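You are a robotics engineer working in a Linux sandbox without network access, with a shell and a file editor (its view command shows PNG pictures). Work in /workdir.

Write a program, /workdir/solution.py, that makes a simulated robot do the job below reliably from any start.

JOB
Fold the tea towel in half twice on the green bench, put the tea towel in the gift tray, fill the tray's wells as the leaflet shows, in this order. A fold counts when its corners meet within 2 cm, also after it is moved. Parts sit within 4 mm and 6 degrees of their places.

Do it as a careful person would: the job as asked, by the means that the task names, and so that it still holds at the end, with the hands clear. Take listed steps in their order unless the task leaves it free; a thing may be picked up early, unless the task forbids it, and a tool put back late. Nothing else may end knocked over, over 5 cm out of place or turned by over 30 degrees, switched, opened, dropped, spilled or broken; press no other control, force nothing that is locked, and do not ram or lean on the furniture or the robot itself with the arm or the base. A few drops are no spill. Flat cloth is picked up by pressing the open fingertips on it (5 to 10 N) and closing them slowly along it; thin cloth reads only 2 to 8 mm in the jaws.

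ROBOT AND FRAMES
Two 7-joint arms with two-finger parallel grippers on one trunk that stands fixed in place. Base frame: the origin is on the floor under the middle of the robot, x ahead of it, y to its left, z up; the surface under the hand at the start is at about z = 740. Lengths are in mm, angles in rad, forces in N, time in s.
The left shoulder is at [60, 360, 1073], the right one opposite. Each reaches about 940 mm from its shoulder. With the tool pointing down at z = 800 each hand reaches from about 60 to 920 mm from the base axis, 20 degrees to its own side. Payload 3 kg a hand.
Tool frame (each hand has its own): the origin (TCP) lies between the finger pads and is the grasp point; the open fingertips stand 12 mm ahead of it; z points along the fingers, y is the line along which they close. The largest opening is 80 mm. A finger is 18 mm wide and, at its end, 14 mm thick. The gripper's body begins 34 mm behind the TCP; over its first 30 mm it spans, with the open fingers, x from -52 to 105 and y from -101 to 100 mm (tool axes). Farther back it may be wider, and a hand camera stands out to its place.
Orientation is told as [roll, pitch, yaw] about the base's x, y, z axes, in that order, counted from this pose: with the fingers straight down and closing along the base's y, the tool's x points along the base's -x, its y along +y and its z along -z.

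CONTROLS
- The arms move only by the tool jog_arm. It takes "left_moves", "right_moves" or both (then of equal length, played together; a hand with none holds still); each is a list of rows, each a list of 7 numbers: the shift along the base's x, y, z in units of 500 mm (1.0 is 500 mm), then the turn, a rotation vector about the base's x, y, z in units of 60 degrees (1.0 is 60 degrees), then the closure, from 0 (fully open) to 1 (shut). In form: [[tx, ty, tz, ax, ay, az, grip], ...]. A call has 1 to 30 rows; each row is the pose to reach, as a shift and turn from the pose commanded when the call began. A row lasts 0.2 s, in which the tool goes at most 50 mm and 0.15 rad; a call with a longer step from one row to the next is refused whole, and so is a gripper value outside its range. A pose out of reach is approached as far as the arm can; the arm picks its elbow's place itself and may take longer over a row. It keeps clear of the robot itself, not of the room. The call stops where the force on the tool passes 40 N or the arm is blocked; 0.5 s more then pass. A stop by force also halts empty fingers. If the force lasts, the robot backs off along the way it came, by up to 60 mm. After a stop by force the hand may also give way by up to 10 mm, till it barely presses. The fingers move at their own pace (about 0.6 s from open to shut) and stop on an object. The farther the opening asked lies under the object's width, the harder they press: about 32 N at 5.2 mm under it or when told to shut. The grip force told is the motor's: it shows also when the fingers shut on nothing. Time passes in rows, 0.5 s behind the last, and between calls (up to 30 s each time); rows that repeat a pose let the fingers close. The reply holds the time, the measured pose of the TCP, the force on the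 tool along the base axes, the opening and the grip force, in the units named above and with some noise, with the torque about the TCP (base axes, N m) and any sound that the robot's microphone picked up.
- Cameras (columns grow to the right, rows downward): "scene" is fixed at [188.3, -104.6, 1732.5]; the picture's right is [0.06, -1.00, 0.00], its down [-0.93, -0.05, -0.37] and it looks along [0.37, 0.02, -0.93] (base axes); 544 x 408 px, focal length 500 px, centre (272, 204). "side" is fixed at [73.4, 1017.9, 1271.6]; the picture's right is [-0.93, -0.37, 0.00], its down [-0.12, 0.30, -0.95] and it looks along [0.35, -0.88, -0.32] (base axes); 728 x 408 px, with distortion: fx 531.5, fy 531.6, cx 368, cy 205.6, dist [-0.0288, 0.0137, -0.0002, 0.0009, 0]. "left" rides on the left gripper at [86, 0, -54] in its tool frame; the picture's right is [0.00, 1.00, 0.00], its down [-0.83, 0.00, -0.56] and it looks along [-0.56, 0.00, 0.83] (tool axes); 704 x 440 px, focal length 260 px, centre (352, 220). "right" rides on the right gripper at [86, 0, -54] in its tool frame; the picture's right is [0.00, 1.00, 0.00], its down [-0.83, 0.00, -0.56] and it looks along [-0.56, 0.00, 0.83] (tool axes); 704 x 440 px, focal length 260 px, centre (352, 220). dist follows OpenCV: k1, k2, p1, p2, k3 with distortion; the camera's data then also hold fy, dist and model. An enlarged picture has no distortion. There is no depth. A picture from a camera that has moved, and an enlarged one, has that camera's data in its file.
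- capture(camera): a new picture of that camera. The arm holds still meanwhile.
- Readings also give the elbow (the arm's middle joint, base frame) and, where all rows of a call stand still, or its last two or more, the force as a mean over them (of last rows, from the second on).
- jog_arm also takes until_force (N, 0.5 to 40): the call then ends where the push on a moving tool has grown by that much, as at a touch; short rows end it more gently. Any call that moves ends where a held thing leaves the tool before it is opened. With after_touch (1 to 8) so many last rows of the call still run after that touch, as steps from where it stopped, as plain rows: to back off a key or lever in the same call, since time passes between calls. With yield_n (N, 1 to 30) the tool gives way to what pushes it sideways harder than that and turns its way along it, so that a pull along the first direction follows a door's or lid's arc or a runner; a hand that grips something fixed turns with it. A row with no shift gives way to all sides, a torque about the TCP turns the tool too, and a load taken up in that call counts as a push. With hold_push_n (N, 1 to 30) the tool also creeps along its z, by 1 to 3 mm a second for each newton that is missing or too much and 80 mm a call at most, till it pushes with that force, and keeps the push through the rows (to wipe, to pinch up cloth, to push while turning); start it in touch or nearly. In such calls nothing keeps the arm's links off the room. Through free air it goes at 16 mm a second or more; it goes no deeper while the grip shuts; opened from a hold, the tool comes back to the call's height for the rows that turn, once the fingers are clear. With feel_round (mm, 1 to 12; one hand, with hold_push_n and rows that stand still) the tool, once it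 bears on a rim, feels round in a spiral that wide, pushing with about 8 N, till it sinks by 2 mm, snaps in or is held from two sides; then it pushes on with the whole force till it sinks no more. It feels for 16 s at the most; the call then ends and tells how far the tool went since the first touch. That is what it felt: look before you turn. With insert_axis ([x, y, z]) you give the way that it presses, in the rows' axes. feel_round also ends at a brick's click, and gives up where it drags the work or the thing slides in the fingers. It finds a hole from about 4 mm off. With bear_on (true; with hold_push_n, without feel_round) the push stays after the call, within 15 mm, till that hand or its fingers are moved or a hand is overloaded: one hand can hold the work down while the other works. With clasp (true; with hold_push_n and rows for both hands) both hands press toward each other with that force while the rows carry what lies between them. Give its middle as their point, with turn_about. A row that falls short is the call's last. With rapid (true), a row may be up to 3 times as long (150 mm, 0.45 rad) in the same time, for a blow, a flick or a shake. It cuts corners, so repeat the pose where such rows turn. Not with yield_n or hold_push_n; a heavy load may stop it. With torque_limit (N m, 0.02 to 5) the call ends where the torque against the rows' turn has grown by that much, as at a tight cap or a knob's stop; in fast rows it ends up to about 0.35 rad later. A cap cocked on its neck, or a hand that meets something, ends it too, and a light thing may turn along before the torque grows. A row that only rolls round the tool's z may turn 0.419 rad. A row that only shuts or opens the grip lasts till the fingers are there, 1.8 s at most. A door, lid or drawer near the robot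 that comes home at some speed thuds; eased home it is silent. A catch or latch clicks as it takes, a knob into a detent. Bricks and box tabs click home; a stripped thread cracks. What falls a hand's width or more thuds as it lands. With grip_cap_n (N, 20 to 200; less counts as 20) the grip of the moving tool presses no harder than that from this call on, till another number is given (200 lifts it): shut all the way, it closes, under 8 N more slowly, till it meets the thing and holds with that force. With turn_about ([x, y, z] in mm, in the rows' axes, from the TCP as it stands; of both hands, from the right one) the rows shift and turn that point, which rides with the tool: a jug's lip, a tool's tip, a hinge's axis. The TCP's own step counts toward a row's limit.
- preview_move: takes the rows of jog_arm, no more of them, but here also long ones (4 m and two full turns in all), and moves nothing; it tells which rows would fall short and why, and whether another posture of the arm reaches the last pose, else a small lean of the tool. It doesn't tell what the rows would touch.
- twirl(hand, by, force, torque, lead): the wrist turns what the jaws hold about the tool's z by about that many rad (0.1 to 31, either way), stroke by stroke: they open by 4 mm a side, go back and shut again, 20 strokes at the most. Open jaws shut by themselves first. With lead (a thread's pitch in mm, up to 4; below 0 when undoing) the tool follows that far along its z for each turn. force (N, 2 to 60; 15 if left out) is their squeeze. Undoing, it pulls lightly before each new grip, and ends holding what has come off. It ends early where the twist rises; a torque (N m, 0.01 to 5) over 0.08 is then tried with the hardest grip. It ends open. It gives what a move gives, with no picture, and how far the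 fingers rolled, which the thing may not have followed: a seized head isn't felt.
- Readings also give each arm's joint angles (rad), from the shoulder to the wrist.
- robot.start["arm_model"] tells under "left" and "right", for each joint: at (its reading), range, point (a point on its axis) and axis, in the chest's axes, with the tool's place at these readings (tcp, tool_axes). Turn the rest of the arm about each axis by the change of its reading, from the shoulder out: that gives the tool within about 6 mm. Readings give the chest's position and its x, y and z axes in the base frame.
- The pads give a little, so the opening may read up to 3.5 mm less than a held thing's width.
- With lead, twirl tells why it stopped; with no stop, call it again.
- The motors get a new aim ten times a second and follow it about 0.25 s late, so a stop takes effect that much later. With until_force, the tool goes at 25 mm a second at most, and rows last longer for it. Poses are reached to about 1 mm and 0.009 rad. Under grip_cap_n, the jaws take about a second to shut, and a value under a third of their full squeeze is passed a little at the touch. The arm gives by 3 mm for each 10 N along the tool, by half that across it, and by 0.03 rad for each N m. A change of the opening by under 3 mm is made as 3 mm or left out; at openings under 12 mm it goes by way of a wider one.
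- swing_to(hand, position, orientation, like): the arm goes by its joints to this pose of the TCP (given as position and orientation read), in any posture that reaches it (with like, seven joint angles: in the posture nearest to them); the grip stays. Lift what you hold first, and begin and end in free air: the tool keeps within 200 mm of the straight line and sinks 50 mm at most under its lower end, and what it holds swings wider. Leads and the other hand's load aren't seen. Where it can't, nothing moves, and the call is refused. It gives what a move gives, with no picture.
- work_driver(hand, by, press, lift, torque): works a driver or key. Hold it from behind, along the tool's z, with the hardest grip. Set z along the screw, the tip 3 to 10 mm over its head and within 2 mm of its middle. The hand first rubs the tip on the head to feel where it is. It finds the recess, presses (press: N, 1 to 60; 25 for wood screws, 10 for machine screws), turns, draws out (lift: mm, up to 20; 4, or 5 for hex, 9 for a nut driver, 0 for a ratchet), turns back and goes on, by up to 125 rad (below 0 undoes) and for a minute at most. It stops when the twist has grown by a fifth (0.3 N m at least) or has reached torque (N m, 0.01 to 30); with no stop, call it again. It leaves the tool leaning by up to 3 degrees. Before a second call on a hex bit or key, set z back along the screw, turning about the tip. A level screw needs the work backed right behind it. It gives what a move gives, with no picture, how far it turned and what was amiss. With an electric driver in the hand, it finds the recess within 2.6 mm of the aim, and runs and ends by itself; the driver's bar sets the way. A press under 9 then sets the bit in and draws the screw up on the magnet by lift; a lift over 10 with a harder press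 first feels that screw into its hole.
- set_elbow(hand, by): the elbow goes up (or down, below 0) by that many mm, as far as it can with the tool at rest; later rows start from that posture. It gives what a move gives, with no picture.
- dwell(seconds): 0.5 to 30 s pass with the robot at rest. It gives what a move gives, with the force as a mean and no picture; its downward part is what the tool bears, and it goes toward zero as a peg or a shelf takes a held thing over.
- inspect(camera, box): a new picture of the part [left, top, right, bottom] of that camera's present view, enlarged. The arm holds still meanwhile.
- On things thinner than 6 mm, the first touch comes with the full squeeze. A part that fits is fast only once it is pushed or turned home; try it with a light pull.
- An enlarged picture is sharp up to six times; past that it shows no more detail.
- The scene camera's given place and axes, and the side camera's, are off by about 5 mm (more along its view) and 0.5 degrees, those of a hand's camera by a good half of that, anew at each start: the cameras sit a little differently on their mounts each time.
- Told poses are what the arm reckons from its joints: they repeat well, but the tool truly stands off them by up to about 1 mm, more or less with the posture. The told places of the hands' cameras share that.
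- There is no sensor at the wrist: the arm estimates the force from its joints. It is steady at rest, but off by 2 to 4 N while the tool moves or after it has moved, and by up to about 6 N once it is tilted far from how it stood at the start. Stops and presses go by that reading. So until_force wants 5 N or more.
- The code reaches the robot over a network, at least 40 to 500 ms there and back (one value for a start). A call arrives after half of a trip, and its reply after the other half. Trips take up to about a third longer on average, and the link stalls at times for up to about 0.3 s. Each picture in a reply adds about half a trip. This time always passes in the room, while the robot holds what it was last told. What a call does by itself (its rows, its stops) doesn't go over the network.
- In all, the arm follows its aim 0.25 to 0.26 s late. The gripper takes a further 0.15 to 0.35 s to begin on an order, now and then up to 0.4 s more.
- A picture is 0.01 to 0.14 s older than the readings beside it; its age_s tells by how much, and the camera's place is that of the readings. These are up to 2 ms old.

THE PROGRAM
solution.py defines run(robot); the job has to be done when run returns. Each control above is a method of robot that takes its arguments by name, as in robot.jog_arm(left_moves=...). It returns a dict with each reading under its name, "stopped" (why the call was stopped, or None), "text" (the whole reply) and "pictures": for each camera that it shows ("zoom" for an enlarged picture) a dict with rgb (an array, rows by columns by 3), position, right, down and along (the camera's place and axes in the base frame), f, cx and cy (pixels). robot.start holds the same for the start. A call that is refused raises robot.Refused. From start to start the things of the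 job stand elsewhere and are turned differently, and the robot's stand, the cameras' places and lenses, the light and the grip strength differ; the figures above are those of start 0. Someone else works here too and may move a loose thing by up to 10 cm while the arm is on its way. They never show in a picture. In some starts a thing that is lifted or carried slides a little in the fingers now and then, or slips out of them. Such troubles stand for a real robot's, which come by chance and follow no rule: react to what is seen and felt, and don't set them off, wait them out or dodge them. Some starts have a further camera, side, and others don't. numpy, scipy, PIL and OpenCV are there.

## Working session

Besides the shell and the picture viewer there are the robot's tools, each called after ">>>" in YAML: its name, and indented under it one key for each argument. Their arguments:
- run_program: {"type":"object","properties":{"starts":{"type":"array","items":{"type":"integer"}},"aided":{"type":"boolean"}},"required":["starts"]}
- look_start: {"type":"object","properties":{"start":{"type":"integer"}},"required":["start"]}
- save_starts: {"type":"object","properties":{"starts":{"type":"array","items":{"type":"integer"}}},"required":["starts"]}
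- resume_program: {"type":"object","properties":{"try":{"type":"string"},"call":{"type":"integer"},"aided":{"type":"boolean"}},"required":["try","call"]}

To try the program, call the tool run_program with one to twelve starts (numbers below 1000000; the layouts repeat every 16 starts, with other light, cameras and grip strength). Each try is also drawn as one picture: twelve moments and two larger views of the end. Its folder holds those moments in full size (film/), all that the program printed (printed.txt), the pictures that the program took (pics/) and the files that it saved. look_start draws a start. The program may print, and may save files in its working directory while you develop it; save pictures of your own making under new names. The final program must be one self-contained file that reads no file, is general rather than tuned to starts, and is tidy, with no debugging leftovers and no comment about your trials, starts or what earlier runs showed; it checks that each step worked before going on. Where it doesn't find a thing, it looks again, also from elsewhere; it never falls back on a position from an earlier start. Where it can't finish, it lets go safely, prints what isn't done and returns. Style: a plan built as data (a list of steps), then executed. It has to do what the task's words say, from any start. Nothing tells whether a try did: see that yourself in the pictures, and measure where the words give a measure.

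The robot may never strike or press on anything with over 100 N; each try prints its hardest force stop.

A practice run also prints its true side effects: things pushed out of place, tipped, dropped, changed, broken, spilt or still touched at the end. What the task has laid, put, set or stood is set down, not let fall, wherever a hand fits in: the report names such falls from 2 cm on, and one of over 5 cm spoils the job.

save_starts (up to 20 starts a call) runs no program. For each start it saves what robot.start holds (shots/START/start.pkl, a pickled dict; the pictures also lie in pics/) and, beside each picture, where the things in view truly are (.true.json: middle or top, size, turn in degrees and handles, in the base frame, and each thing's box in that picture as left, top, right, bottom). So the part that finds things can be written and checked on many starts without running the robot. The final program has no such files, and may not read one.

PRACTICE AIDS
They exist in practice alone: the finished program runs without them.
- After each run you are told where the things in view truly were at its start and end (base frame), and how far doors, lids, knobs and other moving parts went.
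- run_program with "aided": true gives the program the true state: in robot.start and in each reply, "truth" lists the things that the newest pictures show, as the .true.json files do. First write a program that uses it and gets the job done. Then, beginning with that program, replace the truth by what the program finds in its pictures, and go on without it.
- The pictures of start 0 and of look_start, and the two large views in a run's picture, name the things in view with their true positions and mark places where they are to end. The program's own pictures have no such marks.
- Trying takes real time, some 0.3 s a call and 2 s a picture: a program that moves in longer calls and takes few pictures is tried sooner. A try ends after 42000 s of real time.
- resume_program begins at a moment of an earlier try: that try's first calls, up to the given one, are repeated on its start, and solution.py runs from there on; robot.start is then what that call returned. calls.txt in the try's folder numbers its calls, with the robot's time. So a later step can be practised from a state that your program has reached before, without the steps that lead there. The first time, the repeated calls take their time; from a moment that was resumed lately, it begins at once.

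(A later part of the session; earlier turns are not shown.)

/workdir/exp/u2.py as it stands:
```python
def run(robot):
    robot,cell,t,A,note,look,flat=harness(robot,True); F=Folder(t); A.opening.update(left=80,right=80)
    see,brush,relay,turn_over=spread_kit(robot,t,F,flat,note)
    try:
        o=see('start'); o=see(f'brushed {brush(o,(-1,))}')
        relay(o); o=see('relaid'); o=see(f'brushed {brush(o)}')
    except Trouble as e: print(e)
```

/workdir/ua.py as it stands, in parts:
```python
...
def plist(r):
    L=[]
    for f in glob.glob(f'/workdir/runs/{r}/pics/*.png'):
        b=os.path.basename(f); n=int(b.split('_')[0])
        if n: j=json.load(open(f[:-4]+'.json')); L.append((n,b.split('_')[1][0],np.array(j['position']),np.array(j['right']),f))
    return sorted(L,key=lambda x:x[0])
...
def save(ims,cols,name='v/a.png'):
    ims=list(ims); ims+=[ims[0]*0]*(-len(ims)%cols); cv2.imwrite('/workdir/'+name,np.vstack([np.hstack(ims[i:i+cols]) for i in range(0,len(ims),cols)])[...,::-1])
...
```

```bash
cd /workdir; cat src/h_pack.py; cat src/c_parts.py
```

```text
def grid(xs, ys, zs):
    return np.array(np.meshgrid(xs, ys, zs)).reshape(3, -1).T


class Errand(namedtuple('Errand', 'part pick way place')):
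    """A part with the poses for taking, carrying and setting it down."""

    def is_low(self):
        """Whether the part, should it slip, meets the bench before it leaves the fingers."""
        return self.way[:, 2].max() < self.pick[2] + 18

    def lifting(self):
        """How high the part is carried, summed over its way."""
        return sum(self.way[:, 2] - self.pick[2])


class Carrier:
    """Moves the parts with one hand, low over the bench and clear of their neighbours."""

    BITE = 10.0         # how far under a part's top the TCP holds it
    PLAY = 22.0         # how much wider than the top the jaws come down
    # Points on the gripper's body, its plug, its camera and the wrist, in tool axes.
    BODY = np.vstack([grid([-19, 19], np.linspace(-101, 101, 13), [-34, -70, -105]),
                      grid([-35, -53], [-17, 17], [-45, -82]), grid([55, 75, 95, 110], [-15, 15], [-48, -80]),
                      [[*55 * heading(angle), -108] for angle in np.arange(12) * math.pi / 6]])
    # Points under the forearm, from the tool's axis towards the shoulder and aside.
    FOREARM = grid([40, 90, 140, 190], [-45, 0, 45], [0]) @ [1, 1j, 0]

    def __init__(self, cell, hand):
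        self.cell, self.arms, self.hand, self.errand = cell, cell.arms, hand, None

    def go(self, way, **how):
        self.arms.go(**{self.hand: way}, **how)

    def move(self, way, **how):
        return self.arms.move(**{self.hand: way}, **how)

    # -- room for the hand

    def holding(self, kind, xy, foot, yaw, tilt):
        """The pose that holds a part standing on this level; it leans about the jaws' own line."""
        return pose(xy, foot + kind.height - self.BITE, yaw, tilt * heading(yaw))

    def lowest(self, relief, heights, kind, xy, yaw, tilt, play):
        """How low the TCP can go, at these places and yaws, before the hand or the forearm meets something."""
        inner = kind.radius + play / 2
        fingers = np.vstack([grid([-9, 9], [inner, inner + 14], [12]), grid([-9, 9], [inner + 26], [-20])])
        points = np.vstack([self.BODY, fingers, fingers * [1, -1, 1]]) @ tool_axes(pose((0, 0), 0, 0, (tilt, 0))).T
        turn, home = (np.exp(1j * angle)[..., None] for angle in (yaw, np.angle((SHOULDER[self.hand] - xy) @ [1, 1j])))
        lean = math.sin(tilt) * turn

        def clearing(offsets, above):
            places = xy[..., None, :] + np.stack([offsets.real, offsets.imag], axis=-1)
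            return (relief.view.at(heights, places) - above).max(axis=-1)

        under_forearm = 210 * math.cos(tilt) + 88 * (lean / home).real - 60
        return np.maximum(clearing(turn * (points @ [1, 1j, 0]), points[:, 2]),
                          clearing(home * self.FOREARM - 210 * lean, under_forearm))

    def best_hold(self, relief, heights, kind, xy, foot, tilt, wish):
        """The pose with the most room around it, turned as little as may be from a wished yaw."""
        options, yaws = [], easy_yaw(self.hand, xy) + np.linspace(-2.4, 2.4, 49)
        for yaw, lowest in zip(yaws, self.lowest(relief, heights, kind, xy, yaws, tilt, self.PLAY)):
            p = self.holding(kind, xy, foot, yaw, tilt)
            if within_reach(self.hand, p) and within_reach(self.hand, shifted(p, dz=50)):
                options.append((min(p[2] - lowest, 16) - 0.6 * abs(yaw - wish), p))
        return max(options, key=lambda option: option[0], default=(-math.inf, None))

    def plan(self, relief, part, xy, foot):
        """The errand that brings a part to a place on this level, or None where there is no room."""
        heights, options = relief.without(part), []
        for tilt in 0, 0.2, -0.2, 0.3, 0.4, -0.4, 0.5, 0.6, -0.6, -0.75:
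            room, place = self.best_hold(relief, heights, part.kind, xy, foot, tilt, 0.0)
            if place is not None:
                room_there, pick = self.best_hold(relief, heights, part.kind, part.xy, part.foot, tilt, place[3])
                if pick is not None and norm(part.xy - SHOULDER[self.hand]) > REACH:
                    room, place = self.best_hold(relief, heights, part.kind, xy, foot, tilt, pick[3])
                options.append((min(room, room_there), min(room, room_there) - 3 * abs(tilt), pick, place))
        room, _, pick, place = max(options, key=lambda option: option[1], default=(0, 0, None, None))
        return Errand(part, pick, self.low_way(relief, part, pick, place), place) if room > 3 else None

    def plan_to_any(self, relief, part, spots):
        """An errand to one of the first of these spots on the bench that are free, a low one if there is any."""
        room, errands = ndimage.distance_transform_edt(relief.without(part) < BENCH + 5) * relief.view.step, []
        for xy in [xy for xy in spots if relief.view.at(room, xy) > 50][:5]:
            errands += filter(None, [self.plan(relief, part, xy, BENCH)])
            if errands and errands[-1].is_low():
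                break
        return min(errands, key=lambda errand: errand.way[:, 2].max(), default=None)

    def low_way(self, relief, part, pick, place):
        """From above one pose to above the other: round things where there is room, else just over them."""
        view, heights, kind, tilt = relief.view, relief.without(part), part.kind, pick[4:] @ heading(pick[3])
        ground = view.highest(relief.without(part, 200), kind.girth + 8)

        def yaw_and_foot(xy):
            gone, left = (np.linalg.norm(xy - p[:2], axis=-1) for p in (pick, place))
            yaw = np.interp(gone / (gone + left + 0.01), [0.15, 0.6], [pick[3], place[3]])
            return yaw, np.maximum(np.maximum(view.at(ground, xy) + 13 * (view.at(ground, xy) > BENCH), BENCH + 7),
                                   self.lowest(relief, heights, kind, xy, yaw, tilt, 0) + 6 + self.BITE - kind.height)

        yaws, feet = (cv2.resize(layer, heights.shape[::-1]) for layer in yaw_and_foot(view.xy[::2, ::2]))
        lifts, out = feet - BENCH, np.abs((view.xy - SHOULDER[self.hand]) @ [1, 1j] - 170 * tilt * np.exp(1j * yaws))
        barred = np.pad(((out < 280) | (out > REACH + 25))[10:-10, 10:-10], 10, constant_values=True)
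        track = view.easiest_track(view.highest(lifts, 6) + 0.1 * view.highest(lifts, 18) - 5 + 150 * barred,
                                   pick[:2], place[:2])
        way = np.array([self.holding(kind, xy, foot, yaw, tilt) for xy, yaw, foot in zip(track, *yaw_and_foot(track))])
        way[:, 2] = ndimage.maximum_filter1d(way[:, 2], 3)
        rises = np.diff(way[:, 2], prepend=pick[2], append=place[2])
        kept = (np.arange(len(way)) % 5 == 0) | (np.abs(rises[:-1]) > 3) | (np.abs(rises[1:]) > 3)
        return np.repeat(way, kept * (1 + (rises[:-1] > 15)), axis=0)

    # -- the hand on the parts

    def pinpoint(self, near, z, radius, yaw, floor, colour=None):
        """The middle of a circle, seen from close above it."""
        self.cell.travel(**{self.hand: airborne(self.hand, near, max(z + 90, floor), yaw)})
        self.arms.untwist(self.hand, most=0.35)
        middle = find_circle(self.cell.picture(self.hand), near, z, radius, colour, 12 if colour else 20)
        if middle is None:
            raise Trouble('something is no longer where it was seen')
        return middle

    def check_hold(self, kind):
        if abs(self.arms.width(self.hand) - 2 * kind.radius) > 6:
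            raise Trouble(f'the {kind.name} is not between the fingers')

    def bring(self, relief, errand):
        """Takes a part and brings it to just above its place."""
        arms, kind, (part, pick, _, place) = self.arms, errand.part.kind, errand
        floor = max(p.foot + p.kind.height for p in relief.parts if norm(p.xy - part.xy) < 170) + 25
        arms.opening[self.hand] = 2 * kind.radius + self.PLAY
        pick[:2] = self.pinpoint(part.xy, part.foot + kind.height, kind.radius, pick[3], floor, kind.colour)
        self.errand = errand._replace(way=self.low_way(relief, part, pick, place))
        self.go([at_height(pick, arms.aim[self.hand][2]), shifted(pick, dz=self.BITE + 22)])
        if self.move(pick, step=5, options={'until_force': 10}):
            raise Trouble(f'the hand met something at the {kind.name}')
        arms.set_jaws(0, self.hand)
        self.check_hold(kind)
        self.go(self.errand.way, rest=1)
        self.check_hold(kind)

    def lower(self, place):
        """Goes down until the part bears on something; tells how far above its place that is."""
        for force in 6, 10:
            self.move(shifted(place, dz=-5), step=4, options={'until_force': force})
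            short = self.arms.measured(self.hand)[2] - place[2]
            if short < 3:
                break
        return short

    def release(self):
        arms = self.arms
        arms.set_jaws(2 * self.errand.part.kind.radius + self.PLAY, self.hand)
        self.move(shifted(arms.aim[self.hand], dz=70), step=30)
        here = arms.aim[self.hand]
        self.cell.stood[self.errand.part.kind].append(here[:2])
        self.errand = None
        self.move(airborne(self.hand, here[:2], max(here[2], 1000), here[3]))

    def put_back(self):
        """Stands a part that is still in the hand where it was taken, and lets go."""
        arms = self.arms
        if self.errand:
            part, pick, way, _ = self.errand
            if arms.holds(self.hand) and arms.width(self.hand) > 2 * part.kind.radius - 6:
                here = arms.aim[self.hand]
                back = way[int(np.argmin([norm(p[:2] - here[:2]) for p in way]))::-1] + vec(0, 0, 12, 0, 0, 0)
                self.move([at_height(here, max(here[2], back[0][2])), *back])
                self.lower(pick)
            self.release()

    def stand(self, relief, errand):
        """Stands a part elsewhere on the bench."""
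        self.bring(relief, errand)
        if self.lower(errand.place) > 3:
            self.straighten()
        self.release()

    def straighten(self):
        """A part that has slid down onto the bench trails behind the hand: the hand goes back over its foot."""
        part, _, way, place = self.errand
        back = 0.15 * part.kind.height * unit(way[-3:, :2].mean(axis=0) - place[:2])
        self.move(shifted(self.arms.aim[self.hand], *back), step=4, rest=1)


class Fetcher(Carrier):
    """The left hand, which passes on parts that the right one cannot get to."""

    def __init__(self, cell):
        super().__init__(cell, 'left')

    def bring_nearer(self, relief, parts):
        """Stands one of these parts where both hands reach it; tells whether there was room for that."""
        spots = grid(self.cell.near + np.arange(60, 480, 30), np.arange(-150, 151, 30), [0])[:, :2]
        for part in sorted(parts, key=lambda part: -norm(part.xy - SHOULDER['right'])):
            nearer = [xy for xy in spots if norm(xy - SHOULDER['right']) < norm(part.xy - SHOULDER['right']) - 50]
            nearer.sort(key=lambda xy: norm(xy - part.xy) + 3 * max(740, *(norm(xy - at) for at in SHOULDER.values())))
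            errand = self.plan_to_any(relief, part, nearer)
            if errand:
                self.cell.rest('right')
                self.stand(relief, errand)
                self.cell.rest(self.hand)
                return True
        return False


class Packer(Carrier):
    """The right hand, which finds the parts, stands them aside and sets them into the wells."""

    def __init__(self, cell):
        super().__init__(cell, 'right')

    def survey(self):
        """Looks down from one place after another until the tray and all parts are found."""
        cell = self.cell
        low, high = vec(cell.near + 4, cell.right_edge + 8), vec(cell.near + 700, cell.left_edge - 8)
        self.arms.opening[self.hand] = 80.0
        cell.travel(left=cell.rest_pose('left'))
        pictures, relief = [], None
        for ahead, aside in [(130, 170), (130, 390), (340, 610), (340, 390), (340, 170), (130, 610), (30, 170),
                             (30, 70), (130, 800), (300, 800), (240, 500), (240, 280), (240, 60), (420, 280)]:
            xy = vec(cell.near + ahead, cell.right_edge + aside)
            view = airborne(self.hand, xy, 1100, min(math.pi, easy_yaw(self.hand, xy) + 2.35))
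            view[4] = max(view[4], 0.4)
            if within_reach(self.hand, view):
                cell.travel(right=view)
                pictures.append(cell.picture(self.hand))
            if len(pictures) >= 5:
                with contextlib.suppress(Trouble):
                    tray = Tray(pictures, low, high)
                    relief = Relief(pictures, low, high, tray, find_parts(pictures, low, high, tray, cell.stood))
            if relief and len(relief.parts) == len(LEAFLET):
                break
        self.arms.untwist(self.hand, most=0.25)
        if not relief:
            raise Trouble('the gift tray is nowhere to be seen')
        return relief

    def calibrate(self, tray):
        """Looks at the wells from four sides to learn how the camera sits on its mount."""
        cell = self.cell
        sightings = [[] for _ in tray.wells]
        for turn, height in (2.2, 380), (0.9, 260), (-0.9, 380), (-2.2, 260):
            yaw = easy_yaw(self.hand, tray.strip) + turn
            cell.travel(right=cell.viewpoint(self.hand, tray.strip, height, yaw, 0.4))
            picture = cell.picture(self.hand)
            for mark, well, radius in zip(sightings, tray.wells, WELL_RADII):
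                seen = find_circle(picture, well, WELL_RIM, radius, within=20)
                if seen is not None:
                    mark.append((picture, picture.pixels([*seen, WELL_RIM])))
        if sum(map(len, sightings)) < 11:
            raise Trouble('the wells do not show from all sides')
        cell.mount[self.hand] = find_mount([mark for mark in sightings if mark], WELL_RIM)

    def set_aside(self, relief, parts, urgent):
        """Stands one of these parts to the right of the tray: one with a low way, and of such an urgent one."""
        spots = grid(self.cell.near + np.arange(60, 480, 30), self.cell.right_edge + vec(75, 150), [0])[:, :2]
        spots, errands = [xy for xy in spots if 330 < norm(xy - SHOULDER[self.hand]) < 750], []
        for part in sorted(parts, key=lambda part: (not urgent(part), part.xy[1])):
            errands += filter(None, [self.plan_to_any(relief, part, spots)])
            if errands and errands[-1].is_low():
                break
        if errands:
            self.stand(relief, errands[-1] if errands[-1].is_low() else errands[0])
        return bool(errands)

    def seat(self, relief, errand, well):
        """Brings a part to its well and sets it in, feeling round for the way where it has met the rim."""
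        arms, place = self.arms, errand.place
        place[:2] = self.pinpoint(relief.tray.wells[well], WELL_RIM, WELL_RADII[well], place[3], 940)
        self.bring(relief, errand)
        self.move(shifted(place, dz=36))
        if 12 < self.lower(place) < 24:
            arms.jog({self.hand: [(arms.aim[self.hand], 0)] * 5}, hold_push_n=8, feel_round=4, insert_axis=[0, 0, -1])
        if arms.measured(self.hand)[2] > place[2] + 12:
            raise Trouble(f'the {errand.part.kind.name} does not go into its well')
        self.release()


# ---------------------------------------------------------------- the parts and the tray

# A part is known by its round top: that circle's radius, its height and its colour.
Kind = namedtuple('Kind', 'name radius height girth colour')
Part = namedtuple('Part', 'kind xy foot')

FLASK = Kind('pocket flask', 16.4, 159.0, 24.5,
             lambda v: (np.abs(v.green - 0.02) < 0.09) & (np.abs(v.blue) < 0.15) & (v.light > -0.3))
TIN = Kind('tea tin', 21.4, 68.7, 21.5, lambda v: (v.blue < -0.7) & (v.green > 0.17) | (v.light > 0.55))
CUP = Kind('copper cup', 24.6, 60.0, 25.5, lambda v: (v.green < 0.13) & (v.blue < 0.15))

# The leaflet: with the wells on the right they hold, from the far end, these parts.
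LEAFLET = (FLASK, TIN, CUP, CUP)
WELL_RADII = (24.7, 21.1, 22.0, 22.0)
WELL_PITCH = 68.0
TRAY_FLOOR, WELL_RIM, TRAY_RIM = BENCH + 4, BENCH + 25, BENCH + 35


def find_circle(picture, near, z, radius, colour=None, within=12.0):
    """The middle of a level circle that lies close to a place, or None."""
    view = TopView(picture, near - radius - within - 8, near + radius + within + 8, z, 0.7)
    score = view.circles(radius) * (np.linalg.norm(view.xy - near, axis=-1) < within)
    peak = np.maximum(score - 0.8 * score.max(), 0)
    if score.max() < 0.42:
        return None
    middle = view.low + view.step * vec(*ndimage.center_of_mass(peak))
    if colour and colour(view)[np.linalg.norm(view.xy - middle, axis=-1) < radius - 4].mean() < 0.6:
        return None
    return middle


def find_parts(pictures, low, high, tray, stood):
    """The upright parts whose tops show at the same place in two pictures; less will do where one was stood."""
    parts = []
    for kind in dict.fromkeys(LEAFLET):
        views = [TopView(picture, low, high, BENCH + 2 + kind.height) for picture in pictures]
        scores = [v.circles(kind.radius) * v.share(v.seen & kind.colour(v), kind.radius - 4) * (1 - 0.45 * v.towel())
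                  for v in views]
        agreed = np.sort([ndimage.maximum_filter(score, 3) for score in scores], axis=0)[-2]
        agreed += 0.15 * np.any([np.linalg.norm(views[0].xy - xy, axis=-1) < 10 for xy in stood[kind]], axis=0)
        total = np.sum(scores, axis=0)
        for _ in range(LEAFLET.count(kind)):
            if agreed.max() > 0.36:
                best = np.unravel_index(np.argmax(total * (agreed > 0.9 * agreed.max())), total.shape)
                xy = views[0].xy[best]
                parts.append(Part(kind, xy, TRAY_FLOOR if tray.covers(xy) else BENCH))
                agreed[np.linalg.norm(views[0].xy - xy, axis=-1) < 45] = 0
    return parts


class Tray:
    """The gift tray, found by its teal strip of wells."""

    def __init__(self, pictures, low, high):
        views = [TopView(picture, low, high, WELL_RIM) for picture in pictures]
        view = views[0]
        teal = sum(v.seen & (np.abs(v.blue - 0.35) < 0.15) & (np.abs(v.green - 0.17) < 0.08) for v in views)
        teal = teal >= max(2, teal.max() / 3)
        patches, count = ndimage.label(view.grow(teal, 6))
        strip = teal & (patches == 1 + np.argmax(np.bincount(patches.ravel(), minlength=2)[1:]))
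        if not count or strip.sum() < 500:
            raise Trouble('the gift tray is not in view')
        middle, sides, degrees = cv2.minAreaRect(view.xy[strip].astype(np.float32))
        if not (240 < max(sides) < 290 and 55 < min(sides) < 95):
            raise Trouble('the gift tray is not wholly in view')
        self.strip = vec(*middle)
        self.along = heading(math.radians(degrees) + (0 if sides[0] > sides[1] else math.pi / 2))
        green = np.any([v.bench() for v in views], axis=0)
        beside = self.strip + np.linspace(-90, 90, 10)[:, None] * self.along
        left, right = (view.at(green, beside + aside * across(self.along)).sum() for aside in (110, -110))
        if left > right:
            self.along = -self.along
        self.wells = [self.strip + (1.5 - i) * WELL_PITCH * self.along for i in range(len(LEAFLET))]
        self.compartment = self.strip + 139 * across(self.along)

    def covers(self, xy, margin=0.0):
        offsets = xy - self.strip
        return ((np.abs(offsets @ self.along) < 140 + margin)
                & (np.abs(offsets @ across(self.along) - 102) < 143 + margin))

    def encloses(self, points):
        """Whether the points lie within the walls of the large compartment."""
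        return (np.abs((points - self.compartment) @ np.transpose([self.along, across(self.along)])) < (142, 108)).all()

    def corners(self):
        return np.array([self.strip + a * self.along + b * across(self.along) for a in (-140, 140) for b in (-41, 245)])

    def holds(self, part, well):
        return part.kind is LEAFLET[well] and norm(part.xy - self.wells[well]) < 18


class Relief:
    """How high the things on the bench stand, for keeping the hand off them."""

    def __init__(self, pictures, low, high, tray, parts):
        views = [TopView(picture, low, high, BENCH, 4.0) for picture in pictures]
        self.view = view = views[0]
        self.tray, self.parts = tray, parts
        known = tray.covers(view.xy, 12) | np.any([v.bench() for v in views], axis=0)
        for part in parts:
            known |= np.linalg.norm(view.xy - part.xy, axis=-1) < 60
        towel = view.grow(np.any([v.towel() for v in views], axis=0), 8) & ~known
        other = view.grow(view.grow(view.grow(~known & ~towel, -8), 40), -32)
        sloping = np.minimum(260, 10 + 2.2 * view.step * ndimage.distance_transform_edt(other))
        self.fixed = BENCH + np.maximum(other * sloping, 60 * towel)
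        self.fixed[tray.covers(view.xy, 3)] = TRAY_RIM

    def is_filled(self, well):
        return any(self.tray.holds(part, well) for part in self.parts)

    def loose_parts(self):
        return [part for part in self.parts if not any(self.tray.holds(part, well) for well in range(len(LEAFLET)))]

    def without(self, taken, slope=8):
        """The heights with one part taken away; they fall off steeply beside each thing."""
        heights = self.fixed
        for part in self.parts:
            if part is not taken:
                gap = np.linalg.norm(self.view.xy - part.xy, axis=-1) - part.kind.girth - 3
                heights = np.maximum(heights, part.foot + part.kind.height - slope * np.maximum(gap, 0))
        return heights
```

```bash
cd /workdir; cat ua.py; ls runs | tail -30; for s in 169_start229 167_start219 169_start226; do d=$(ls -d runs/*$s* | head -1); echo == $d; cut -c1-150 $d/printed.txt | head -30; done
```

```text
"""views of an unaided run"""
from dev import *
def plist(r):
    L=[]
    for f in glob.glob(f'/workdir/runs/{r}/pics/*.png'):
        b=os.path.basename(f); n=int(b.split('_')[0])
        if n: j=json.load(open(f[:-4]+'.json')); L.append((n,b.split('_')[1][0],np.array(j['position']),np.array(j['right']),f))
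    return sorted(L,key=lambda x:x[0])
def overviews(r): return [x for x in plist(r) if x[2][2]>1100 and x[3][1]>.9 and x[0]>5]
def tile(r,x,step=3.0,lo=(-60,-250),hi=(450,650)):
    near,by=bench_of(r); p=P(x[4]); v=TopView(p,(near+lo[0],by+lo[1]),(near+hi[0],by+hi[1]),step=step)
    return up(np.clip(rgb_top(p,v)*1.2,0,255).astype(np.uint8),f'{x[0]}{x[1]}')
def save(ims,cols,name='v/a.png'):
    ims=list(ims); ims+=[ims[0]*0]*(-len(ims)%cols); cv2.imwrite('/workdir/'+name,np.vstack([np.hstack(ims[i:i+cols]) for i in range(0,len(ims),cols)])[...,::-1])
if __name__=='__main__':
    r=sys.argv[1]; a,b=int(sys.argv[2]),int(sys.argv[3]); cols=int(sys.argv[4]); L=(plist if 'all' in sys.argv else overviews)(r)
    L=[x for x in L if a<=x[0]<=b]; print([x[0] for x in L]); save([tile(r,x,4.0) for x in L[:36]],cols)
167_start209
167_start210
167_start211
167_start212
167_start213
167_start214
167_start215
167_start216
167_start217
167_start218
167_start219
168_start11
168_start2
168_start212
168_start36
168_start4
168_start5
168_start7
169_start213
169_start220
169_start221
169_start222
169_start223
169_start224
169_start225
169_start226
169_start227
169_start228
169_start229
169_start230
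== runs/169_start229
Could not fold the towel in half again: after the second fold the corners do not meet.
Could not spread the towel: the towel does not come to lie flat.
Could not spread the towel: the towel does not come to lie flat.
Could not spread the towel: the towel does not come to lie flat.
Could not spread the towel: the towel does not come to lie flat.
Not done: spread the towel; fold the towel in half; fold the towel in half again; find the tray again; put the towel in the tray; stand the pocket fla
== runs/167_start219
While spreading the towel: the left hand stayed 48 mm short: stopped in row 11 (right hand): the held thing left the tool; the commanded pose is now t
Could not fold the towel in half again: after the second fold the corners do not meet.
Could not fold the towel in half again: after the second fold the corners do not meet.
Could not spread the towel: the towel does not come to lie flat.
Could not spread the towel: the towel does not come to lie flat.
Could not spread the towel: the towel does not come to lie flat.
Could not spread the towel: the towel does not come to lie flat.
Not done: spread the towel; fold the towel in half; fold the towel in half again; find the tray again; put the towel in the tray; stand the pocket fla
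== runs/169_start226
Could not stand the parts clear of the folding place: the right hand stayed 121 mm short: stopped in row 18 (right hand): the held thing left the tool
Could not fold the towel in half again: after the second fold the towel measures 266 by 181 mm.
Could not fold the towel in half again: the fingers have not got both layers of the side.
Could not fold the towel in half again: the fingers have not got both layers of the side.
Could not spread the towel: the towel does not come to lie flat.
Could not spread the towel: the towel does not come to lie flat.
Could not spread the towel: the towel does not come to lie flat.
Could not spread the towel: the towel does not come to lie flat.
Not done: spread the towel; fold the towel in half; fold the towel in half again; find the tray again; put the towel in the tray; stand the pocket fla
```

```bash
cd /workdir; python3 ua.py 169_start229 0 9999 7; tail -1 runs/169_start229/calls.txt | cut -c1-100; head -3 runs/169_start229/calls.txt | cut -c1-200
```

```text
[28, 167, 197, 218, 232, 268, 301, 321, 333, 339, 353, 365, 372, 385, 409, 423, 468, 487, 500, 506, 517, 531, 542, 559, 566, 585, 598, 611, 617, 628, 643, 654, 666, 673, 692, 706, 718, 724, 735, 749, 792, 823, 854, 876, 890, 932, 967, 1001, 1007, 1033, 1052, 1064, 1071, 1084, 1088, 1092, 1096]
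1022 2745.1 s jog_arm
1 2.7 s jog_arm
2 3.0 s capture
3 3.4 s capture
```

View /workdir/v/a.png

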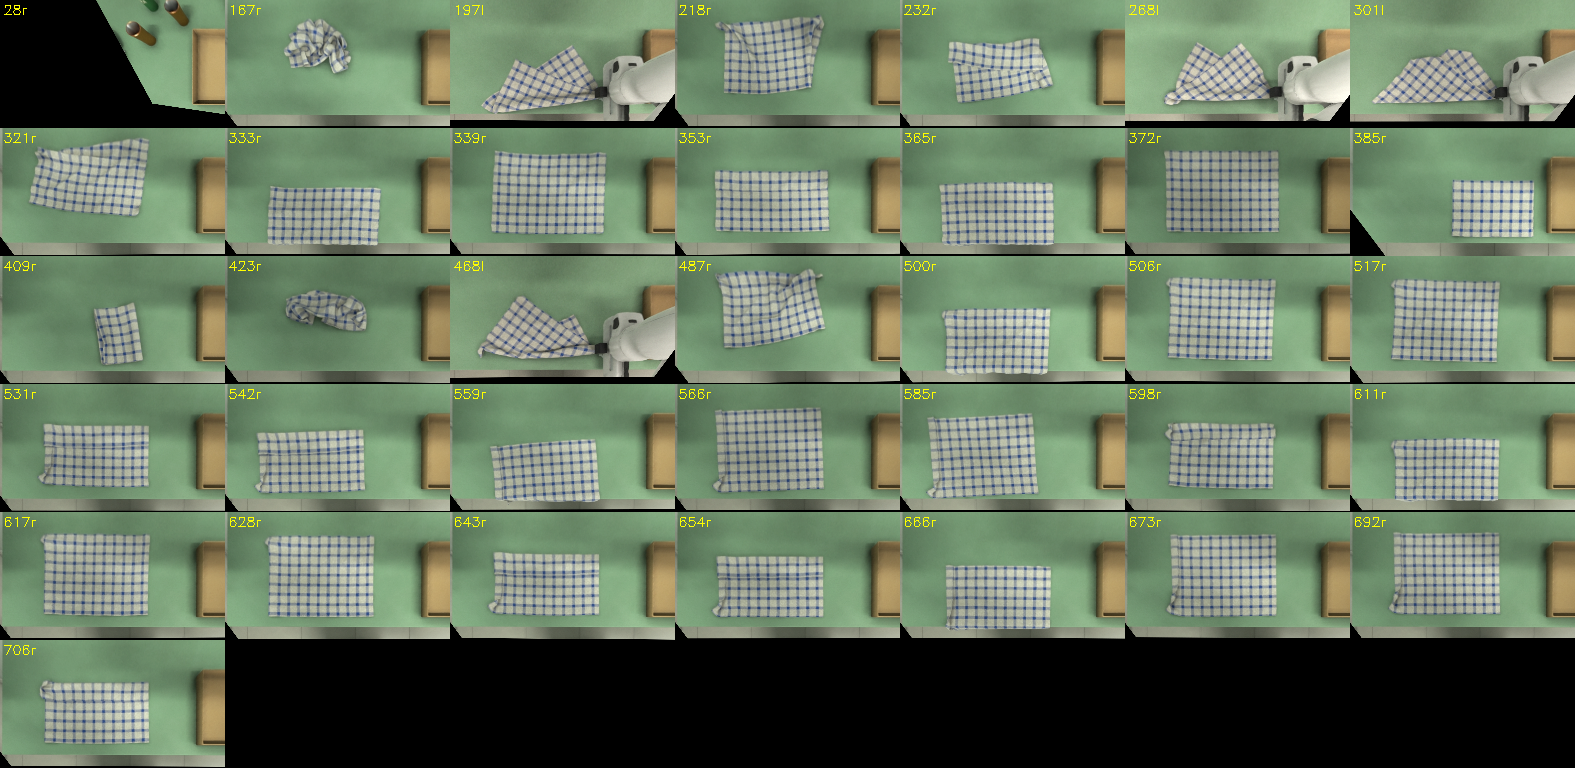

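```bash
cd /workdir; cat > k9.py <<'E'
from ua import *
r=sys.argv[1]; a,b=int(sys.argv[2]),int(sys.argv[3]); hand=sys.argv[4]
L=[x for x in plist(r) if a<=x[0]<=b and x[2][2]<1000 and x[1] in hand]
ims=[]
for x in L[:28]:
    im=cv2.imread(x[4])[...,::-1]; c=np.clip(im[215:385,267:437]*1.2,0,255).astype(np.uint8); c=cv2.resize(c,(220,220),interpolation=cv2.INTER_CUBIC).copy(); cv2.putText(c,f'{x[0]}{x[1]}',(3,12),0,.45,(255,255,0)); ims.append(c)
save(ims,7,'v/b.png')
E
python3 k9.py 169_start229 423 1100 l; python3 ua.py 169_start229 718 1090 7; python3 -c "
import cv2,numpy as np
a,b=cv2.imread('v/a.png'),cv2.imread('v/b.png'); w=max(a.shape[1],b.shape[1]); f=lambda i:np.pad(i,((0,0),(0,w-i.shape[1]),(0,0))); cv2.imwrite('v/a.png',np.vstack([f(a),f(b)]))"
```

```text
[718, 724, 735, 749, 792, 823, 854, 876, 890, 932, 967, 1001, 1007, 1033, 1052, 1064, 1071, 1084, 1088]
```

View /workdir/v/a.png

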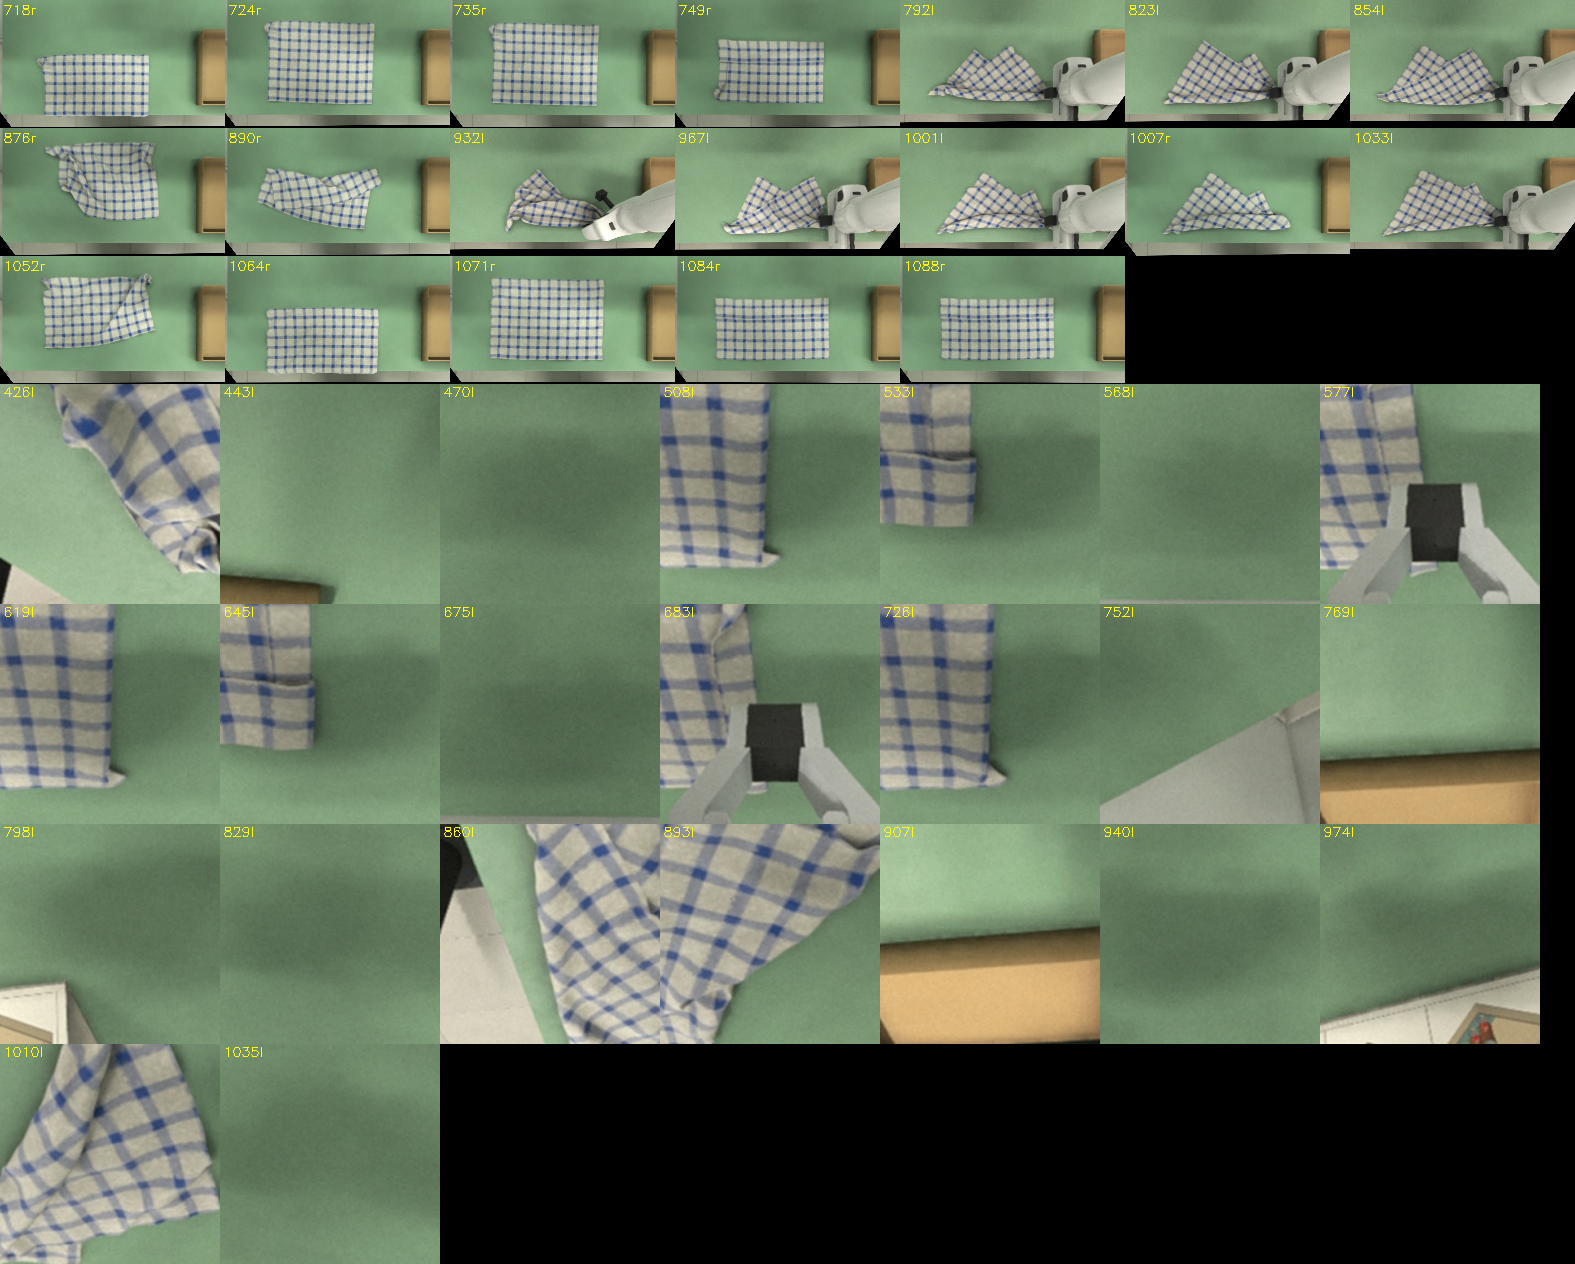

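```bash
cd /workdir; python3 ua.py 167_start219 500 9999 7
```

```text
[513, 525, 532, 545, 567, 585, 632, 647, 674, 722, 728, 756, 786, 818, 823, 849, 881, 901, 913, 920, 930, 943, 954, 965, 972, 985, 1006, 1024, 1085, 1090, 1113, 1160, 1185, 1197, 1203, 1221, 1234, 1247, 1253, 1271, 1285, 1296, 1302, 1321, 1334, 1345, 1351, 1370, 1383, 1395, 1401, 1419, 1432, 1443, 1449, 1468, 1512, 1545, 1576, 1581, 1607, 1638, 1669, 1695, 1707, 1713, 1731, 1744, 1755, 1761, 1779, 1793, 1804, 1810, 1833, 1845, 1851, 1869, 1883, 1894, 1900, 1918, 1931, 1942, 1948, 1966, 1979, 1991, 1997, 2015, 2028, 2039, 2045, 2063, 2077, 2090, 2096, 2114, 2156, 2180, 2192, 2198, 2208, 2221, 2232, 2243, 2249, 2268, 2281, 2292, 2298, 2318, 2332, 2342, 2353, 2364, 2375, 2381, 2399, 2412, 2424, 2430, 2450, 2465, 2475, 2486, 2492, 2510, 2523, 2534, 2540, 2558, 2571, 2582, 2593, 2599, 2618, 2632, 2675, 2706, 2731, 2742, 2748, 2758, 2771, 2782, 2793, 2799, 2818, 2831, 2843, 2849, 2867, 2880, 2890, 2902, 2913, 2924, 2930, 2949, 2963, 2975, 2981, 3000, 3013, 3024, 3035, 3041, 3059, 3073, 3084, 3090, 3109, 3122, 3133, 3144, 3150, 3169, 3183, 3226, 3256, 3280, 3291, 3297, 3315, 3329, 3341, 3347, 3365, 3378, 3388, 3399, 3405, 3423, 3437, 3448, 3454]
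```

View /workdir/v/a.png

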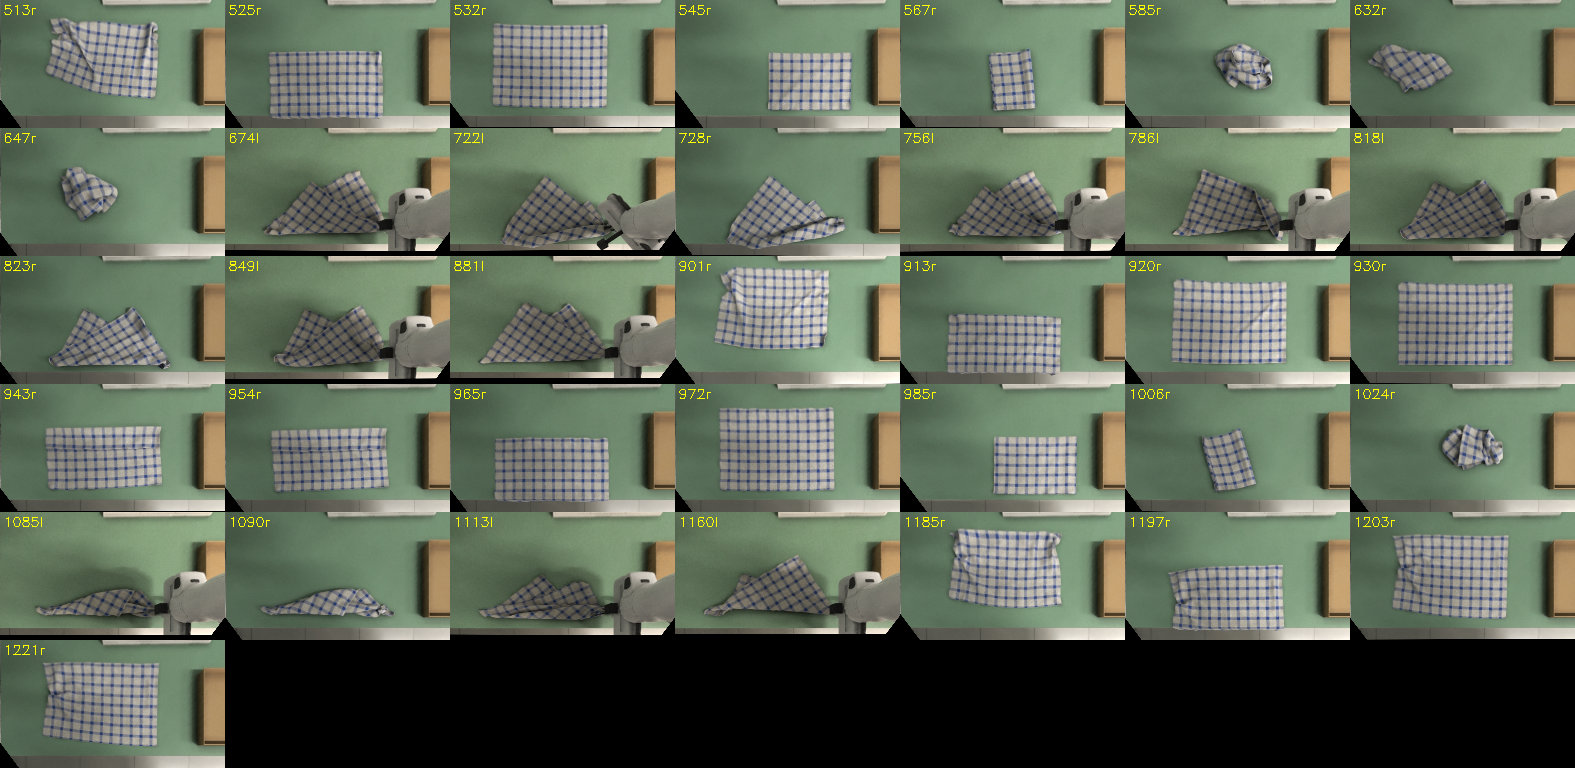

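```bash
cd /workdir; cat u2.py u5.py u6.py u8.py u9.py | cut -c1-260
```

```text
from ua import *
def calib(r):
    near,by=bench_of(r); L=plist(r); pics=[P(x[4]) for x in L[2:7]]
    tray=Tray(pics,vec(near+4,by-632),vec(near+700,by+632)); sight=[[] for _ in range(4)]
    for x in L[7:11]:
        p=P(x[4])
        for m,w,rad in zip(sight,tray.wells,WELL_RADII):
            s=find_circle(p,w,WELL_RIM,rad,within=20)
            if s is not None: m.append((p,p.pixels([*s,WELL_RIM])))
    return find_mount([m for m in sight if m],WELL_RIM)
def outl(r,x,mt):
    near,by=bench_of(r); p=P(x[4]); p.remount(mt)
    return Outline(TopView(p,(near-20,by-300),(near+428,by+660),742,1.5))
if __name__=='__main__':
    r='167_start219'; mt=calib(r); L=overviews(r); ims=[]
    for x in L[:62]:
        try: o=outl(r,x,mt)
        except Trouble: continue
        c=o.corners(); s=np.linalg.norm(c-np.roll(c,-1,axis=0),axis=1); d=np.linalg.norm(c[:2]-c[2:],axis=1)
        a=o.area/LONG/SHORT
        if a>.93:
            print(x[0],round(a,3),(s-(450,320,450,320)).round(),(d-552.2).round(),np.round([o.bluntness(k) for k in c],2),o.lies_flat(),o.lies_face_up())
        ims.append(tile(r,x,3.0,(-30,-130),(420,520)))
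    save(ims[14:62],8)
from u2 import *
import pickle
D=pickle.load(open('data/att.pkl','rb'))
lab={208:'T R R C C S C H ok',209:'ok',210:'C',211:'R ok',212:'C C',214:'ok',215:'R R ok',216:'ok',217:'R T ok23',218:'ok',219:'C C',213:'ok',220:'ok',221:'C ok',222:'ok',223:'C ok',224:'R ok25',225:'ok',226:'S R R',227:'C C C ok',228:'R R C',229:'C',230:'R C 
def top(x,mt,lo,hi,step,z=744,text=''):
    p=P(x[4]); p.remount(mt); v=TopView(p,lo,hi,z,step); im=rgb_top(p,v,z).astype(float); im*=135/im[im.sum(2)>0].mean()
    return up(np.clip(im,0,255).astype(np.uint8),text)
def attempts():
    for r,mt,A,L in D:
        s=int(r[-3:])
        for k,(i,l) in enumerate(zip(A,lab[s].split())): yield r,s,mt,L,i,k,l
if __name__=='__main__':
    ims=[]
    for r,s,mt,L,i,k,l in attempts():
        if l[0] in 'CSHT':
            near,by=bench_of(r); p=P(L[i+2][4]); p.remount(mt); o=Outline(TopView(p,(near-20,by-200),(near+428,by+500),744,1.0)); f=outl(r,L[i],mt)
            m,al,out=o.packet_axes(); an=angle_of(al)+np.linspace(-.1,.1,9)
            print(s,k,l,'w',round(math.dist(*o.edges(m-85*al,out,20))),'l',round(math.dist(*o.edges(m+55*out,al,20))),[round(np.abs(o.stripes(m-40*al,140,an+t)).max(),3) for t in(0,math.pi/2)],'shift',round(o.top_layer_shift(f),1))
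            ims.append(top(L[i+2],mt,o.middle-(140,115),o.middle+(140,115),.85,text=f'{s}.{k} {l}'))
    save(ims,7)
from u5 import *
def shift(o,flat):
    axis,(_,along,out)=flat.box()[1],o.packet_axes()
    w=o.pattern((along,-out),(56,66))/flat.pattern((axis,-across(axis)),(54,56)); return np.angle(w)*CHECK/(2*math.pi)
def meas(o,f):
    m,al,out=o.packet_axes(); sh=shift(o,f)
    return f"rot {math.degrees(angle_of(al)):3.0f} w{math.dist(*o.edges(m-85*al,out,20)):.0f},{math.dist(*o.edges(m+85*al,out,20)):.0f} l{math.dist(*o.edges(m+55*out,al,20)):.0f} sh {sh[0]:3.0f},{sh[1]:3.0f}"
if __name__=='__main__':
  ims={}
  for r,s,mt,L,i,k,l in sorted(attempts(),key=lambda a:a[-1]):
    near,by=bench_of(r); h=outl(r,L[i+1],mt); f=outl(r,L[i],mt); m,ax,ln,wd=h.box(); t=f'{s}.{k} {l:4} n{near:.0f} {ln:.0f}x{wd:.0f} rot{math.degrees(angle_of(ax))-90:3.0f} |'
    hc=h.corners()
    if l!='R':
        p=P(L[i+2][4]); p.remount(mt); o=Outline(TopView(p,(near-20,by-200),(near+428,by+500),744,1.0)); _,al,out=o.packet_axes()
        t+=meas(o,f)+f' near{(o.corner(unit(out-al))-hc[1]).round().astype(int)} far{(o.corner(unit(out+al))-hc[2]).round().astype(int)}'
        if l[0] in 'oT':
            x=[x for x in L[i+4:i+22] if 1010<x[2][2]<1025 and x[2][1]<by-300][0]; p=P(x[4]); p.remount(mt)
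            t+=' | '+meas(Outline(TopView(p,(near-20,by-500),(near+428,by),748,1.0)),f)
    print(t)
    ims.setdefault(l=='R',[]).append(top(L[i+1],mt,hc[0]-(25,25),hc[0]+(95,75),.7,text=f'{s}.{k} {l}')[:170,:142])
  save(ims[True]+ims[False],13)
from u6 import *
from l2 import mount_of,cors
from multiprocessing import Pool
def height(o,lo,floor):
    m,al,out=o.packet_axes(); spot,level=m-92*al,floor+4; e=[];s=[]
    for seen in o,lo:
        e.append(seen.edges(spot,out,12)[1]@out); s.append((e[-1]-seen.view.eye[:2]@out)/(seen.view.eye[2]-level))
    return 4+(e[1]-e[0])/(s[1]-s[0])
def ol(f,mt,r,floor):
    near,by=bench_of(r); p=P(f); p.remount(mt)
    return Outline(TopView(p,(near-20,by-(500 if floor>741 else 200)),(near+428,by+(0 if floor>741 else 500)),floor+4,1.0))
def aided(r):
    R=[]; T=caps(r,'put_in_tray>packet>outline')
    if not T: return R
    mt=mount_of(r)
    for c in T:
        fl=max(k for k in caps(r,'find>overview') if k<c); nxt=[k for k in caps(r,'corner_height')+caps(r,'low_look') if c<k<c+4]
        R.append((r,mt,pic_at(r,fl),pic_at(r,c),pic_at(r,nxt[0]) if nxt else None,cors(r,c)))
    return R
TR={213:[[445,-187,752],[452,-176,745],[450,-176,749],[447,-175,756]],220:[[331,-179,753],[336,-182,759],[335,-193,760],[333,-181,751]],221:[[386,-249,755],[384,-239,747],[382,-236,749],[386,-236,758]],222:[[438,-79,746],[434,-79,751],[430,-83,754],[439,-81,74
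if __name__=='__main__':
    S=sum(Pool(2).map(aided,[os.path.basename(d) for d in sorted(glob.glob('runs/16[3456]_*'))],1),[])
    for r,s,mt,L,i,k,l in attempts():
        if l[0]=='o' and s in TR:
            j=[j for j in range(i+4,i+22) if 1010<L[j][2][2]<1025 and L[j][2][1]<bench_of(r)[1]-300][0]; S.append((r,mt,L[i][4],L[j][4],L[j+1][4],np.array(TR[s],float)))
    pickle.dump(S,open('data/tray.pkl','wb')); rows=[]
    for r,mt,ff,fo,fl,q in S:
        f=outl(r,(0,0,0,0,ff),mt); o=ol(fo,mt,r,744); h=height(o,ol(fl,mt,r,744),744) if fl else 0
        g=max(norm(a-b) for a in q for b in q); _,al,out=o.packet_axes(); c=o.corner(unit(out-al))
        rows.append((g,f"{g:3.0f} {r[2:].replace('_start',':')} spread {np.ptp(q,axis=0).astype(int)} {meas(o,f)} h{h:.0f}",top((0,0,0,0,fo),mt,c-(30,90),c+(90,30),.6,748,f'{r[-3:]} {g:.0f}')[:200,:200]))
    rows.sort(key=lambda a:a[0]); print('\n'.join(a[1] for a in rows)); save([a[2] for a in rows],9)
from u8 import *
S=pickle.load(open('data/tray.pkl','rb')); rows=[]
for r,mt,ff,fo,fl,q in S:
  try:
    f=outl(r,(0,0,0,0,ff),mt); o=ol(fo,mt,r,744); h=height(o,ol(fl,mt,r,744),744) if fl else 0
    g=max(norm(a-b) for a in q for b in q); _,al,out=o.packet_axes(); c=o.corner(unit(out-al))
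    im=top((0,0,0,0,fo),mt,c-(30,90),c+(90,30),.6,748,f'{r[-3:]} {g:.0f}')[:200,:200].copy()
    rows.append((g,f"{g:3.0f} {r[2:].replace('_start',':')} spread {np.ptp(q,axis=0).astype(int)} {meas(o,f)} h{h:.0f}",im))
  except Trouble as e: print(r,fo[-14:],e)
rows.sort(key=lambda a:a[0]); print('\n'.join(a[1] for a in rows)); save([a[2] for a in rows],9)
```

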